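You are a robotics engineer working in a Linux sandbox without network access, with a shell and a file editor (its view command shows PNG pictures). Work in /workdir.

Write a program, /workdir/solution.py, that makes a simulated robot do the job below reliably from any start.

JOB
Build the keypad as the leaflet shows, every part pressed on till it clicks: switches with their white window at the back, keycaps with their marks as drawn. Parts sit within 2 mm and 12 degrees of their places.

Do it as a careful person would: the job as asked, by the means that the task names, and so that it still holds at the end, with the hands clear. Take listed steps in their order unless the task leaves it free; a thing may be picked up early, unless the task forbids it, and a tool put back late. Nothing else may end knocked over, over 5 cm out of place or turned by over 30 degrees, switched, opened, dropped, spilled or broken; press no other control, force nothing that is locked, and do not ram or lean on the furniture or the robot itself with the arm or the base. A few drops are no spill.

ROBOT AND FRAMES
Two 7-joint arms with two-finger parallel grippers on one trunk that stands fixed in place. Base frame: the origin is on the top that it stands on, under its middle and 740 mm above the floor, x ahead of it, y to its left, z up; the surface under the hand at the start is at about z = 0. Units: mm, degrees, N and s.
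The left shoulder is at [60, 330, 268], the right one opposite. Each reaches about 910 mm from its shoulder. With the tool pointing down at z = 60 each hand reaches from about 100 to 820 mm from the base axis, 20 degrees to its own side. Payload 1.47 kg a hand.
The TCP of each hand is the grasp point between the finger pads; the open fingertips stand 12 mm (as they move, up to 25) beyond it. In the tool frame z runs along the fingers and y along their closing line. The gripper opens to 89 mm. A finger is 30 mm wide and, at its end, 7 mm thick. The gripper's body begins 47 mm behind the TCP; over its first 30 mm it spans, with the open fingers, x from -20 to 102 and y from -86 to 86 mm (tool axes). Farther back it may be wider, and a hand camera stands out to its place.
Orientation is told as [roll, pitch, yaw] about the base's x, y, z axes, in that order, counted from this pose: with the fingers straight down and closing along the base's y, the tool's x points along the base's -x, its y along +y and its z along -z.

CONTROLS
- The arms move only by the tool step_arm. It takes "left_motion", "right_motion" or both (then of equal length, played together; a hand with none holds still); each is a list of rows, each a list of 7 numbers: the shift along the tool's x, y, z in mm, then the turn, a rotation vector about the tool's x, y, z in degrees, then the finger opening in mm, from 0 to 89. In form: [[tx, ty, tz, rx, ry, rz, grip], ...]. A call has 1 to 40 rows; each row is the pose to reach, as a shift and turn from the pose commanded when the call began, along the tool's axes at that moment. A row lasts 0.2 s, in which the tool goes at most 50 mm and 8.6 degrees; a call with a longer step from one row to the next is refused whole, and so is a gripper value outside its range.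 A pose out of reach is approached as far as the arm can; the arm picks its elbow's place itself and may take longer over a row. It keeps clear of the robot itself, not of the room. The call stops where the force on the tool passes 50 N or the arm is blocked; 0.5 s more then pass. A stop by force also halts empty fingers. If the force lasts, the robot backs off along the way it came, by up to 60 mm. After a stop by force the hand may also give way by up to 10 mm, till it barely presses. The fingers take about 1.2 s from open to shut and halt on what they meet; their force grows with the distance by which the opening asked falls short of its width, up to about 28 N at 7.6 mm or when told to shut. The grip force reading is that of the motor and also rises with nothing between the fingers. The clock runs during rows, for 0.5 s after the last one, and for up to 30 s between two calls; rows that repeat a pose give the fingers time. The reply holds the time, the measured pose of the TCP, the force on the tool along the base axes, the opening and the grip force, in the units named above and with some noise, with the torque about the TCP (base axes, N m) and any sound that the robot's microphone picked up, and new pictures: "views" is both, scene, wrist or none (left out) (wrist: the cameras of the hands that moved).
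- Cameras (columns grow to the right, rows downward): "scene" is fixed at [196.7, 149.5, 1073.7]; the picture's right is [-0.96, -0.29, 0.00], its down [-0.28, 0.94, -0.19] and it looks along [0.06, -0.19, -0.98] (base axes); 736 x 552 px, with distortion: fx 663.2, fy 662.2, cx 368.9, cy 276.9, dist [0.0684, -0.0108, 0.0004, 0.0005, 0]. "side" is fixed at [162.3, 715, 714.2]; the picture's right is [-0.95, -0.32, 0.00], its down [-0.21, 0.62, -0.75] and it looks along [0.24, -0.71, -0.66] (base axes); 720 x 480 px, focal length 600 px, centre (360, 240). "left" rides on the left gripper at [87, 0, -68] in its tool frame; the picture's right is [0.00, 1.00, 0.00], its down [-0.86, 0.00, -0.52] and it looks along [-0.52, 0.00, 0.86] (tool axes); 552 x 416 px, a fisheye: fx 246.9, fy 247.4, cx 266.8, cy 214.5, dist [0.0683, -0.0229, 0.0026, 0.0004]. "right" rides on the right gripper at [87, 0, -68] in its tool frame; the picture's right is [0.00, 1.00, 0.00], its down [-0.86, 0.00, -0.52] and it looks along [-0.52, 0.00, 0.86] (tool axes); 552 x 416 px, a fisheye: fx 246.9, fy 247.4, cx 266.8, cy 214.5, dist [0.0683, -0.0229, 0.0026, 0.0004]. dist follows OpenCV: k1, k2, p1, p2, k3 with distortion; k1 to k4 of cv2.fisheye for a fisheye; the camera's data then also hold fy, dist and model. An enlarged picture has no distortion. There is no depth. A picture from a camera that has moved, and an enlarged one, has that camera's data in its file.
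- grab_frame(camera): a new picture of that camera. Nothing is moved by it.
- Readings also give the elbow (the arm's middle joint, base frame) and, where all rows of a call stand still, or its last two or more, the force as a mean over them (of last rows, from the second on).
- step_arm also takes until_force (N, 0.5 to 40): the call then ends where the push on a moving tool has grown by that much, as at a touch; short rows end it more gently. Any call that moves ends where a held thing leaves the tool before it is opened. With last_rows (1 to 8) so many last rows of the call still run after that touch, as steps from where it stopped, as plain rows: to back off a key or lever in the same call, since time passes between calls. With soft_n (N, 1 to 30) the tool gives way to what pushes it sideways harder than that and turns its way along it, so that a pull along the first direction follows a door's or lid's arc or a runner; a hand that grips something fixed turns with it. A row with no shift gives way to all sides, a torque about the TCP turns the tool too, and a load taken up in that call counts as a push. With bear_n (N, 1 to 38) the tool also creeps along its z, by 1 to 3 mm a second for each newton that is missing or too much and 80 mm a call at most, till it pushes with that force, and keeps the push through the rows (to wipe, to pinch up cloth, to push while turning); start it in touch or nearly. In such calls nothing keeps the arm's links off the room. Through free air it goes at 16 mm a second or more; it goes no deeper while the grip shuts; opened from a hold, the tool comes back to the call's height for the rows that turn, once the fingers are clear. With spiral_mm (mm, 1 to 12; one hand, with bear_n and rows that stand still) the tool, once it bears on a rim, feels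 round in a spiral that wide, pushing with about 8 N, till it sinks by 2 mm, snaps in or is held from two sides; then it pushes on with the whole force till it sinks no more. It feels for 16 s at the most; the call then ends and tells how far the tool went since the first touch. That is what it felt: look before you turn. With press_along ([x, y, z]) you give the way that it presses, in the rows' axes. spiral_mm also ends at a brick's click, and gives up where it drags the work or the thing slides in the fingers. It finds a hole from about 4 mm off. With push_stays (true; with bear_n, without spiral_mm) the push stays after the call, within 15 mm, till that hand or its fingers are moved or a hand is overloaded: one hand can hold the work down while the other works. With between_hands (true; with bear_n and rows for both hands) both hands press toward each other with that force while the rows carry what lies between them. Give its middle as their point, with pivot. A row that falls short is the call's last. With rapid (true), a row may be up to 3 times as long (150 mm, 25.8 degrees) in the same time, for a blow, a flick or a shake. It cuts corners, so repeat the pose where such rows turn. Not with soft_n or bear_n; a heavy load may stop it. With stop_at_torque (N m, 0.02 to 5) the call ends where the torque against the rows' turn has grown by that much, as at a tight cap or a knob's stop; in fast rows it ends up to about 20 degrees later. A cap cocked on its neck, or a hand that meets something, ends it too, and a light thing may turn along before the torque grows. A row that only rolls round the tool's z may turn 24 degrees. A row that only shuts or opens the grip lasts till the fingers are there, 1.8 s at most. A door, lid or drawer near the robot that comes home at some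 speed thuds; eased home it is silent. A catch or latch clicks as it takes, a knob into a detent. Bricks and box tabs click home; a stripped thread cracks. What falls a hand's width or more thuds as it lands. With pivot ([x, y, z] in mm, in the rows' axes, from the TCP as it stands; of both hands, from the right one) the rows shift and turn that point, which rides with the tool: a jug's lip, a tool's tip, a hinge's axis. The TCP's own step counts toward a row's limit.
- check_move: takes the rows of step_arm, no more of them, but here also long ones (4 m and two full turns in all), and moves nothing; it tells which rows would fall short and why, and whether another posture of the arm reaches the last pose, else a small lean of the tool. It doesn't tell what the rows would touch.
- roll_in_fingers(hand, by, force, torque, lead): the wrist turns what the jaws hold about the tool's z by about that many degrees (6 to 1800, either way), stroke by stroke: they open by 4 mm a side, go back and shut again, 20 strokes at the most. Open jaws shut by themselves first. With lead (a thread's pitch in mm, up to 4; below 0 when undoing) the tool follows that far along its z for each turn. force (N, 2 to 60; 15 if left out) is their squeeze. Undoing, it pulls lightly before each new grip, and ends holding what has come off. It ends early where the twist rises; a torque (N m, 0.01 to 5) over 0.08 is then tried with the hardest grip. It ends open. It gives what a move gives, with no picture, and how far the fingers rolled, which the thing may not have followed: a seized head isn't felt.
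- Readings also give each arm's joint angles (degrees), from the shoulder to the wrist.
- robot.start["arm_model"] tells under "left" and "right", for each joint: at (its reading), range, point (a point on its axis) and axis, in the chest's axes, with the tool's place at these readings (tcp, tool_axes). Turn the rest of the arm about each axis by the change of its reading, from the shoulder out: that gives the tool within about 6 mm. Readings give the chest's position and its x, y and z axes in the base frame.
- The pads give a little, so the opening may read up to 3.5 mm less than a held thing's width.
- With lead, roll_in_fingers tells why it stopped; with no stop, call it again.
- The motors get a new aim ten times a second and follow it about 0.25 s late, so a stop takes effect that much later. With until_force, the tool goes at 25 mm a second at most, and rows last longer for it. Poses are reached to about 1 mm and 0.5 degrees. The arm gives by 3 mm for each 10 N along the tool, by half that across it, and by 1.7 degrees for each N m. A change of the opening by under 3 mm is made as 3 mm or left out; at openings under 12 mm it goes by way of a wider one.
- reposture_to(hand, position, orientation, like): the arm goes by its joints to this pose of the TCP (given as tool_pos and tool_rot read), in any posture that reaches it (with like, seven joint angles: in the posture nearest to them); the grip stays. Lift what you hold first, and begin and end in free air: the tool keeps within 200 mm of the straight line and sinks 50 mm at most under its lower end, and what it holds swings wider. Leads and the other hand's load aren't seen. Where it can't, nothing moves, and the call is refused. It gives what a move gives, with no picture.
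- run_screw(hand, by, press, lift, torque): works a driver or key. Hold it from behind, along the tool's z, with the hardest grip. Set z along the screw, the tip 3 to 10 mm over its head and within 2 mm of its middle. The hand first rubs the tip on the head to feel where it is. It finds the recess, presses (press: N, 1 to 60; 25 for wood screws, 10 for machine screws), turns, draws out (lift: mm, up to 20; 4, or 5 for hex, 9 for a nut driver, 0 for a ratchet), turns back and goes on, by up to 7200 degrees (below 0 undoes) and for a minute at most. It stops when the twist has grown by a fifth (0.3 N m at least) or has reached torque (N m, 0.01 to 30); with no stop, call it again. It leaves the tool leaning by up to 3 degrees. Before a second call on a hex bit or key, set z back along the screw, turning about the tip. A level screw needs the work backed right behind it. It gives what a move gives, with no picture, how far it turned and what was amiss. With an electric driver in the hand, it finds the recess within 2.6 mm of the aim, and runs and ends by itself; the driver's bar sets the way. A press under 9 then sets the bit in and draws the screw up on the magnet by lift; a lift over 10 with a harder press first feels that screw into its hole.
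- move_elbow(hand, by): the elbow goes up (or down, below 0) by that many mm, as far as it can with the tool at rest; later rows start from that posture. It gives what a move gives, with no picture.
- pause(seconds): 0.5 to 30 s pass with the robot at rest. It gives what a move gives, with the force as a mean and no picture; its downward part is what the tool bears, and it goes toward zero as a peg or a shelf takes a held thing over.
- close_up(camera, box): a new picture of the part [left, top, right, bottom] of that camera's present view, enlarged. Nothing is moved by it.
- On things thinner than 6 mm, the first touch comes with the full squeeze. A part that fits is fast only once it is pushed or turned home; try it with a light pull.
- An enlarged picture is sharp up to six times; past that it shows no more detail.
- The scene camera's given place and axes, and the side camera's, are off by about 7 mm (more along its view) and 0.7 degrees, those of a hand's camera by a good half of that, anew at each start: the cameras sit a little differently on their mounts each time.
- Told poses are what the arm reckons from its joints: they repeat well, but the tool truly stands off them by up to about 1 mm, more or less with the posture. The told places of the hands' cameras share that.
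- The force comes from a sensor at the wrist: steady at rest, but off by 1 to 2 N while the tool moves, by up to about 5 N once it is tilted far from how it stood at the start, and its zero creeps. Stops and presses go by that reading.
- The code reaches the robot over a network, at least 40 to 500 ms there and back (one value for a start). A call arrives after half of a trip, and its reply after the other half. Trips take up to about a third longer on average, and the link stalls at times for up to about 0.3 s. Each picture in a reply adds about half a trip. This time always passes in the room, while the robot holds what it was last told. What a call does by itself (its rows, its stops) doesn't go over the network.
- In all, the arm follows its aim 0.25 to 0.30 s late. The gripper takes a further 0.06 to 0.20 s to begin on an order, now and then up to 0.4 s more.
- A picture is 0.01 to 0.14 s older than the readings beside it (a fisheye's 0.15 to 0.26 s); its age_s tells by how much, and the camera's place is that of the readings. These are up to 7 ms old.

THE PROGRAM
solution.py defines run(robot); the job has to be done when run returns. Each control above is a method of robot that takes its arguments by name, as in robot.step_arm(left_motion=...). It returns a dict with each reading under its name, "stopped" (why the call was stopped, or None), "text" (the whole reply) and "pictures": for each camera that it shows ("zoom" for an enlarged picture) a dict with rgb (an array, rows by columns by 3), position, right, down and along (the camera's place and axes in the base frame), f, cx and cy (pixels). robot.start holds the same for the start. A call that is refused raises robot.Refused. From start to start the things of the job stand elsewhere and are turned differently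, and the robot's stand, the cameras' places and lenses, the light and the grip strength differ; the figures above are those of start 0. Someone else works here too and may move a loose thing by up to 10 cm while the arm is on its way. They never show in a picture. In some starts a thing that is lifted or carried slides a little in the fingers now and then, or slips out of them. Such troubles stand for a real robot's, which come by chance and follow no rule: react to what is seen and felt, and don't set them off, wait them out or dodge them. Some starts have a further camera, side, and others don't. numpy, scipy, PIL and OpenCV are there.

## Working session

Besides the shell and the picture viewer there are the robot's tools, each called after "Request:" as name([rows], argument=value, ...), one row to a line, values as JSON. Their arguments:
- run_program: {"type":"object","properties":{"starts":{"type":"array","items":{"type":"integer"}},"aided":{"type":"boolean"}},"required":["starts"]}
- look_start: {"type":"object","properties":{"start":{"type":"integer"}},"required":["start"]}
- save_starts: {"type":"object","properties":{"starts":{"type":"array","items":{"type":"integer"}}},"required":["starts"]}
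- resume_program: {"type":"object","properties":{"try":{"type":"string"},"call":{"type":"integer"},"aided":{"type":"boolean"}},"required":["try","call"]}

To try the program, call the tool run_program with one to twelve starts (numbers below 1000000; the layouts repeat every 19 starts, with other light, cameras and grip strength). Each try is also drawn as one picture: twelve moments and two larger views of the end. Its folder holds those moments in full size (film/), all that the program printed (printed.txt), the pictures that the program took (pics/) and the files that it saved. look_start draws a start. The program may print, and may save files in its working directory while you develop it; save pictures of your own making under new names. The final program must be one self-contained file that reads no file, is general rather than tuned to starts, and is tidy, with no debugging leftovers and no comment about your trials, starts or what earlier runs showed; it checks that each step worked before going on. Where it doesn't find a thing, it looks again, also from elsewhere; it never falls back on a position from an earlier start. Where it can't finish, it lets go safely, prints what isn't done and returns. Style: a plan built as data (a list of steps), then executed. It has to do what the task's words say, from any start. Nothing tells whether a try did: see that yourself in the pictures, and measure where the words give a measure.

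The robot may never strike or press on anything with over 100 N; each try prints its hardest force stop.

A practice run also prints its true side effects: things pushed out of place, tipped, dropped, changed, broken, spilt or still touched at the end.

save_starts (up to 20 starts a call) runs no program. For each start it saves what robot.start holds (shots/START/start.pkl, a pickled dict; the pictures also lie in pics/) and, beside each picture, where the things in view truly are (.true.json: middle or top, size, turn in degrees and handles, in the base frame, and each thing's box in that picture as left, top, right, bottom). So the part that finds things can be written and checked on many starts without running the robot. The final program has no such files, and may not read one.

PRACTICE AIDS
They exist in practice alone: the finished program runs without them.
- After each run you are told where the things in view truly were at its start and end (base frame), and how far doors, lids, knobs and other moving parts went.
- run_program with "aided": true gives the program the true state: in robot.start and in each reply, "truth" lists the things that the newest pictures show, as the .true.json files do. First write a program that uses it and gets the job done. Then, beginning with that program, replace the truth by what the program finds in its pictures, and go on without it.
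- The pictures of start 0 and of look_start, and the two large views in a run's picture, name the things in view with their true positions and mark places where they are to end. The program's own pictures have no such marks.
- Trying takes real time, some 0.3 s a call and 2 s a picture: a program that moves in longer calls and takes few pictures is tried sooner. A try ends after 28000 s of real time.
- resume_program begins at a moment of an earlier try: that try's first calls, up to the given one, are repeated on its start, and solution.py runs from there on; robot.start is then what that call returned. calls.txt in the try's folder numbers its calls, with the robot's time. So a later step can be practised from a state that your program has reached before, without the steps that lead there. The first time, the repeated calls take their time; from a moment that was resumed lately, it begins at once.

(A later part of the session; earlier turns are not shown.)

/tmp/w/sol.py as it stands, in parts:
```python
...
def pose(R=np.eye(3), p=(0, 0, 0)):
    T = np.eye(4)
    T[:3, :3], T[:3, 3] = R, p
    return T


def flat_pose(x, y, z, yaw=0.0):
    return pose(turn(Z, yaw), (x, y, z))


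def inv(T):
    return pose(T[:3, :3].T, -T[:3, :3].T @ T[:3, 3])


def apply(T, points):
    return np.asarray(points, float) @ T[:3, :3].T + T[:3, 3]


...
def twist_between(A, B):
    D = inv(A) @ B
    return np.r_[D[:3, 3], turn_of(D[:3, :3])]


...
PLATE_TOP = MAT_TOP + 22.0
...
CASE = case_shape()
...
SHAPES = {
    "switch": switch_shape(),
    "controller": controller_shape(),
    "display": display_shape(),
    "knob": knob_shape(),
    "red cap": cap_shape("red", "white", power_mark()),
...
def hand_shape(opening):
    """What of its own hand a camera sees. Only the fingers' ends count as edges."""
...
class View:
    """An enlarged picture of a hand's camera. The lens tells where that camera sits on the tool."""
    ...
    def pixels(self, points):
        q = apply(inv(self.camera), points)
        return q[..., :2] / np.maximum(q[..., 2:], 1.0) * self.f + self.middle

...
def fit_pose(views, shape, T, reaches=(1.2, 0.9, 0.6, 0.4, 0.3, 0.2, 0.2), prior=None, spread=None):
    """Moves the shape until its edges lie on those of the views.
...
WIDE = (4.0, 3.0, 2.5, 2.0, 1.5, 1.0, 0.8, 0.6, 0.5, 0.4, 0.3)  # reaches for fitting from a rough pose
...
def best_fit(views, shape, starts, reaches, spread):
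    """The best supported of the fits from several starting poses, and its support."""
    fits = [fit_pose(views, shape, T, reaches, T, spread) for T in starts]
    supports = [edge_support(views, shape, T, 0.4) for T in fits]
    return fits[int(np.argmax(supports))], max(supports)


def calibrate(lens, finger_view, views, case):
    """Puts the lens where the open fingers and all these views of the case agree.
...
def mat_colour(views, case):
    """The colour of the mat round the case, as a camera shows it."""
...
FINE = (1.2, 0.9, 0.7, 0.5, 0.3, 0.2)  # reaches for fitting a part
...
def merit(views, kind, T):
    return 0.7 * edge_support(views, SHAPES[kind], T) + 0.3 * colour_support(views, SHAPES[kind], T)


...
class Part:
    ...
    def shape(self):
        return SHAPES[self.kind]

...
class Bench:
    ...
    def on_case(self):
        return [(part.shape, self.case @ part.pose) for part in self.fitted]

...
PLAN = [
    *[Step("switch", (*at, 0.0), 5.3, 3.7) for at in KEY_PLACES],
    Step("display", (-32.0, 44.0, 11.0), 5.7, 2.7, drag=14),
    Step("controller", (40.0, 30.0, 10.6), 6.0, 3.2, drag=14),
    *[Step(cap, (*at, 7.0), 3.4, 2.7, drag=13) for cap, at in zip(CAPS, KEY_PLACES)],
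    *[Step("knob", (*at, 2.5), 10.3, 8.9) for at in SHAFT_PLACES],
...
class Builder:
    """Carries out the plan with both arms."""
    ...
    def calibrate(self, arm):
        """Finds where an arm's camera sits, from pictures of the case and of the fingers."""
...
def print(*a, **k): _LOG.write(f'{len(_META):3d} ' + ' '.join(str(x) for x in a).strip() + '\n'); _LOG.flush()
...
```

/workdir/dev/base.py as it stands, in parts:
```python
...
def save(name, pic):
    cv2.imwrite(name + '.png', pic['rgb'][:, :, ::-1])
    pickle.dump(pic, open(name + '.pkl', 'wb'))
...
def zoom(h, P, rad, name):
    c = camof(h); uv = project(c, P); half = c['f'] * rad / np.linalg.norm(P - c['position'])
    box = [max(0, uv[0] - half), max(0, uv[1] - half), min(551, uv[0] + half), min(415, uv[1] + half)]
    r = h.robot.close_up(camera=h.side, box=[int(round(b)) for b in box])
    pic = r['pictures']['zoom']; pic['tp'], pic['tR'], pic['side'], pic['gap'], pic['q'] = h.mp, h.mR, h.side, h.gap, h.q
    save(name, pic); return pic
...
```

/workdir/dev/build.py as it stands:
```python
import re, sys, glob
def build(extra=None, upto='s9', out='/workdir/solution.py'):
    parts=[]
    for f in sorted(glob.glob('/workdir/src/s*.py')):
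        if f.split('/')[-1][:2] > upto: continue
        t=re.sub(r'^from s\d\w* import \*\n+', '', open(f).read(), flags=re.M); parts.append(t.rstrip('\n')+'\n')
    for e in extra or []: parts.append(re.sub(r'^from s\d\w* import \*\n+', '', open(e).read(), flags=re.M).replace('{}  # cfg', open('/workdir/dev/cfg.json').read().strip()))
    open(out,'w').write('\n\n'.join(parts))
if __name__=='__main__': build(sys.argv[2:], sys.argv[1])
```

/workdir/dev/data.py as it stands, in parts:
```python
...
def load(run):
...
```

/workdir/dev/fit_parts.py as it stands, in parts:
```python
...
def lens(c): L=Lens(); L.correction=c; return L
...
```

View /workdir/dev/v.png

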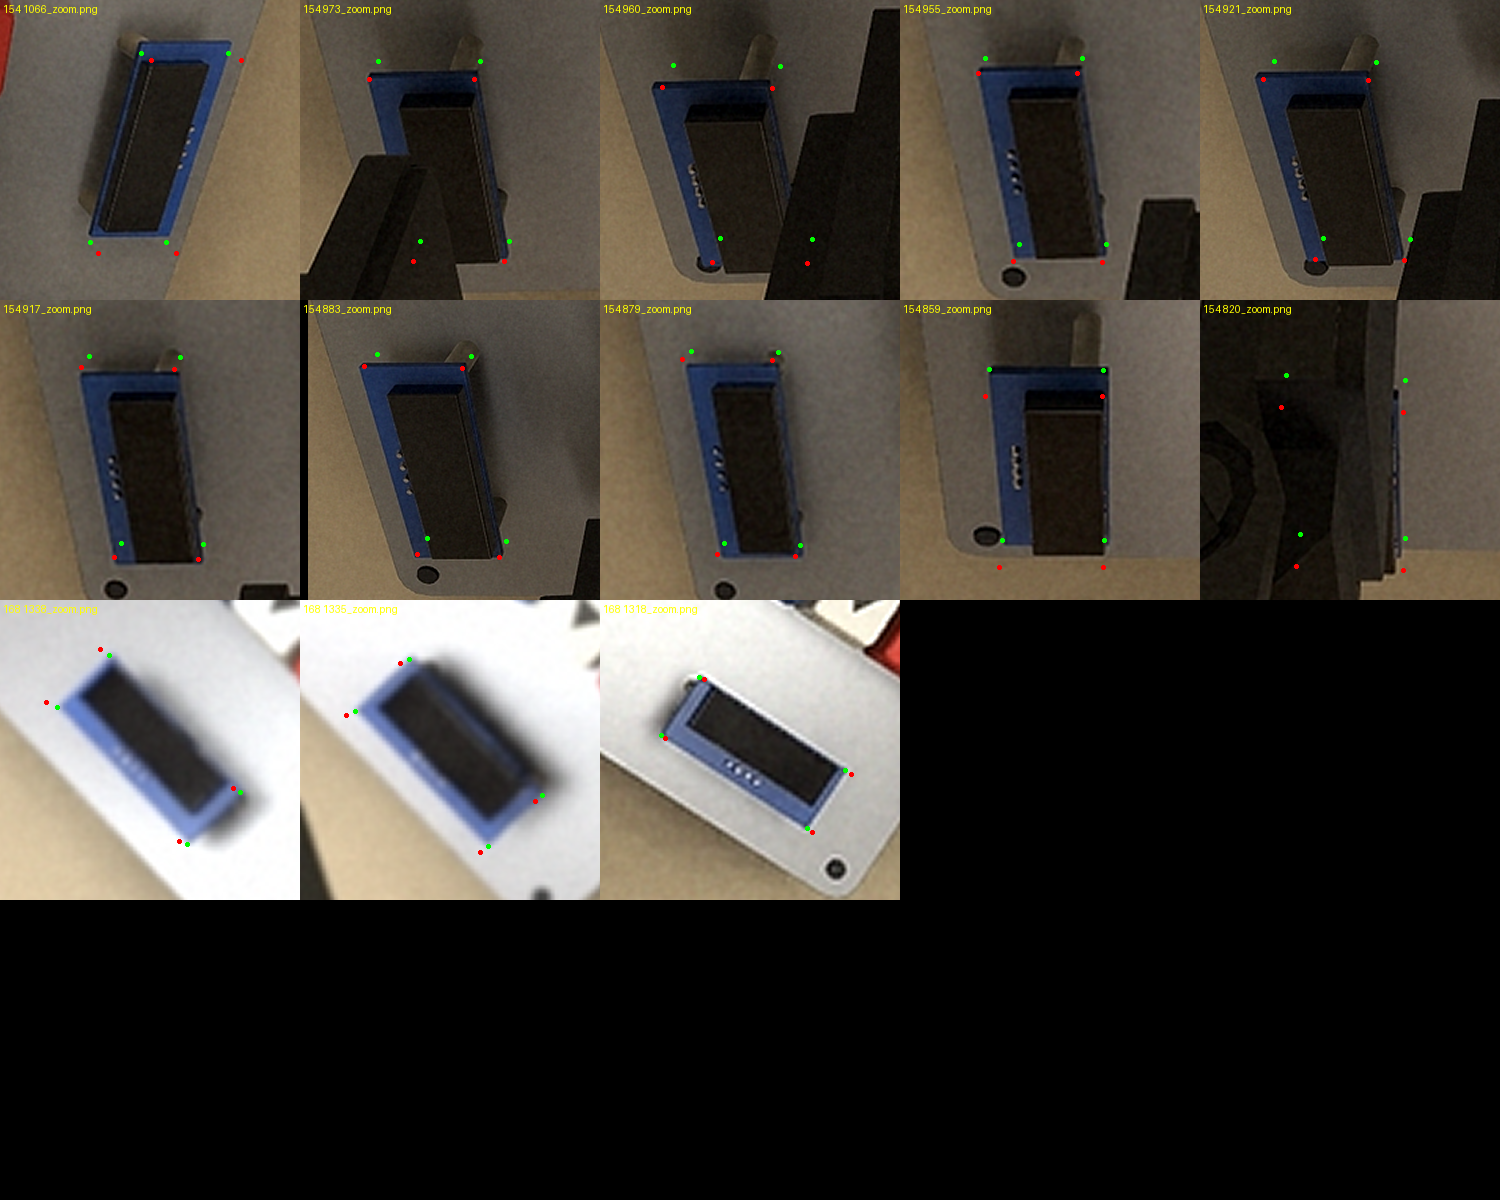

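Request:
save_starts(starts=[154])

```text
shots/154: start.pkl, pics/000_scene.true.json, pics/000_right.true.json, pics/000_left.true.json, pics/000_side.true.json
```

```bash
cd /workdir/dev; cat > t_disp3.py <<'E'
from st import *
import glob, json
from PIL import Image, ImageDraw
class R: Refused=Exception; start=pickle.load(open('/workdir/shots/154/start.pkl','rb'))
B=Builder(R()); b=B.bench; D=SHAPES['display']; st=PLAN[6]
A=sorted(glob.glob('/workdir/runs/055_start154/pics/*zoom.png'),key=lambda f:int(f.split('/')[-1].split('_')[0]))
told={a.side:a.lens.mount.copy() for a in B.arms}
def view(f,a,bl=()):
    j=json.load(open(f[:-3]+'json')); T=pose(Rotation.from_matrix(np.array([j['right'],j['down'],j['along']]).T).as_matrix(),j['position']); tool=T@inv(told[a.side])
    return View(dict(rgb=np.ascontiguousarray(cv2.imread(f)[...,::-1]),f=j['f'],cx=j['cx'],cy=j['cy']),tool,a.lens,[(hand_shape(88.8),tool)][:len(bl)])
C0=flat_pose(381,-35,PLATE_TOP,-96)
for a,k in zip(B.arms,(10,15)):
    V=[view(f,a,[1]) for f in A[k:k+5]]; case,mis=calibrate(a.lens,V[4],V[:4],C0); a.lens.mat_colour=mat_colour(V[:4],case)
    print(a.side,'misfit',round(mis,2),case[:3,3].round(1),'mount change',twist_between(told[a.side],a.lens.mount).round(1))
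C=flat_pose(380,-35,PLATE_TOP,-96); b.case=C; b.fitted=[Part(s.kind,pose(p=s.place)) for s in PLAN[:14]]; seat=C@pose(p=st.place); out=[]
W=Image.new('RGB',(1500,600))
for f in A[::-1][:95]:
    v=view(f,B.arms[0]); px=v.pixels(apply(seat,D.corners)); n=v.rgb.shape[0]
    if px.min()<10 or px.max()>n-10 or np.ptp(v.pixels(apply(C,CASE.corners)),axis=0).max()>1.6*n or len(out)>=10: continue
    fits=[]
    for a in B.arms:
        v=view(f,a); v.blockers=b.on_case(); F,s=best_fit([v],CASE,[C],WIDE[4:]+(0.2,0.2),(3,3,.5,.1,.1,1)); fits.append((s,a.side,F,v))
    s,side,F,v=max(fits,key=lambda x:x[0])
    if s<0.45: continue
    v.blockers=[]; v.tool=C@inv(F)@v.tool; ms=[merit([v],'display',fit_pose([v],D,S,FINE,S,(.5,.5,.3,3,1,1))) for S in (seat,seat@pose(p=Z*4.6))]
    if max(ms)<0.55: continue
    print(f.split('/')[-1],side,round(s,2),twist_between(C,F).round(1),np.round(ms,2),flush=True)
    m=v.pixels(seat[:3,3]); h=max(np.ptp(px,axis=0))*0.8; I=Image.fromarray(v.rgb).transform((300,300),Image.EXTENT,(m[0]-h,m[1]-h,m[0]+h,m[1]+h),Image.BICUBIC); d=ImageDraw.Draw(I)
    board=max(D.solids,key=lambda s:np.prod(np.ptp(s.corners,axis=0)[:2])); top=board.rings[int(board.rings[1][:,2].mean()>board.rings[0][:,2].mean())]
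    for z,col in (0,'lime'),(4.6,'red'):
        for q in (v.pixels(apply(seat@pose(p=Z*z),top))+.5-m+h)*150/h: d.ellipse((q[0]-2,q[1]-2,q[0]+2,q[1]+2),fill=col)
    d.text((3,3),f.split('/')[-1],fill='yellow'); W.paste(I,(300*(len(out)%5),300*(len(out)//5))); out.append(v)
W.save('/workdir/dev/v.png')
T,s=best_fit(out,D,[seat@pose(p=Z*z) for z in (0,2,4)],FINE,(3,3,4,8,8,8)); print('joint',len(out),twist_between(seat,T).round(1),round(s,2))
E
export OMP_NUM_THREADS=1 OPENBLAS_NUM_THREADS=1; timeout 120 python t_disp3.py
```

```text
left misfit 0.86 [380.3 -35.1  30.5] mount change [ 1.4 -9.9 -1.2 -1.1 -0.8 -0.1]
right misfit 0.33 [383.5 -35.4  30. ] mount change [ 1.8 -0.2  7.1  0.1 -0.1  0.5]
1149_zoom.png right 0.64 [-0.5  2.   0.1  0.1 -0.  -0.1] [0.78 0.73]
1100_zoom.png right 0.64 [ 0.1  2.2  0.3 -0.1  0.1 -0.2] [0.74 0.82]
1032_zoom.png right 0.63 [-0.5  1.8  0.1  0.  -0.  -0.2] [0.76 0.52]
994_zoom.png right 0.69 [-0.6  1.9  0.5  0.1 -0.  -0.1] [0.68 0.54]
960_zoom.png right 0.68 [-0.8  2.1 -0.1  0.1 -0.1 -0.3] [0.72 0.44]
955_zoom.png right 0.66 [-0.9  1.9 -0.1  0.   0.  -0.2] [0.67 0.45]
934_zoom.png right 0.66 [-0.6  1.9  0.2  0.  -0.1 -0.3] [0.74 0.49]
921_zoom.png right 0.71 [-0.9  1.9 -0.   0.1 -0.  -0.3] [0.79 0.49]
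917_zoom.png right 0.73 [-0.7  2.1  0.1  0.1 -0.2 -0.1] [0.65 0.45]
896_zoom.png right 0.76 [-0.4  2.2  0.3  0.  -0.   0.2] [0.76 0.48]
joint 10 [ 0.3 -0.5  0.8 -1.6 -0.5 -0. ] 0.7
```

View /workdir/dev/v.png

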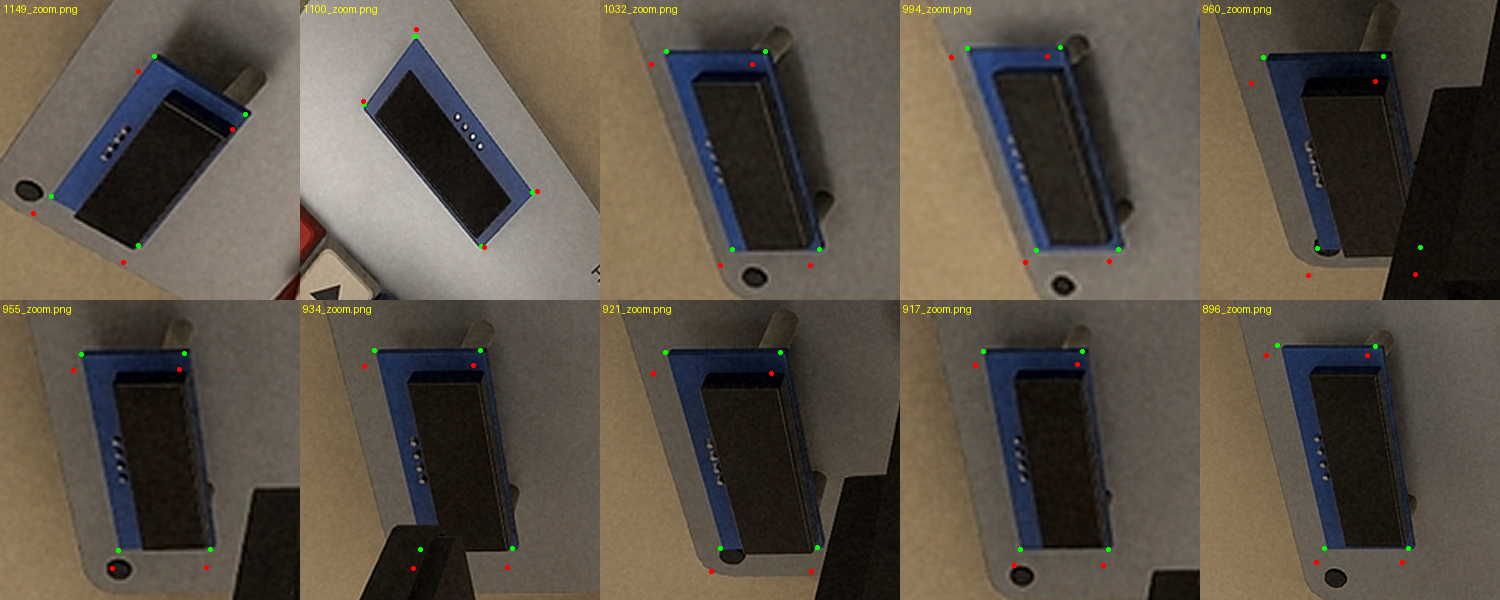

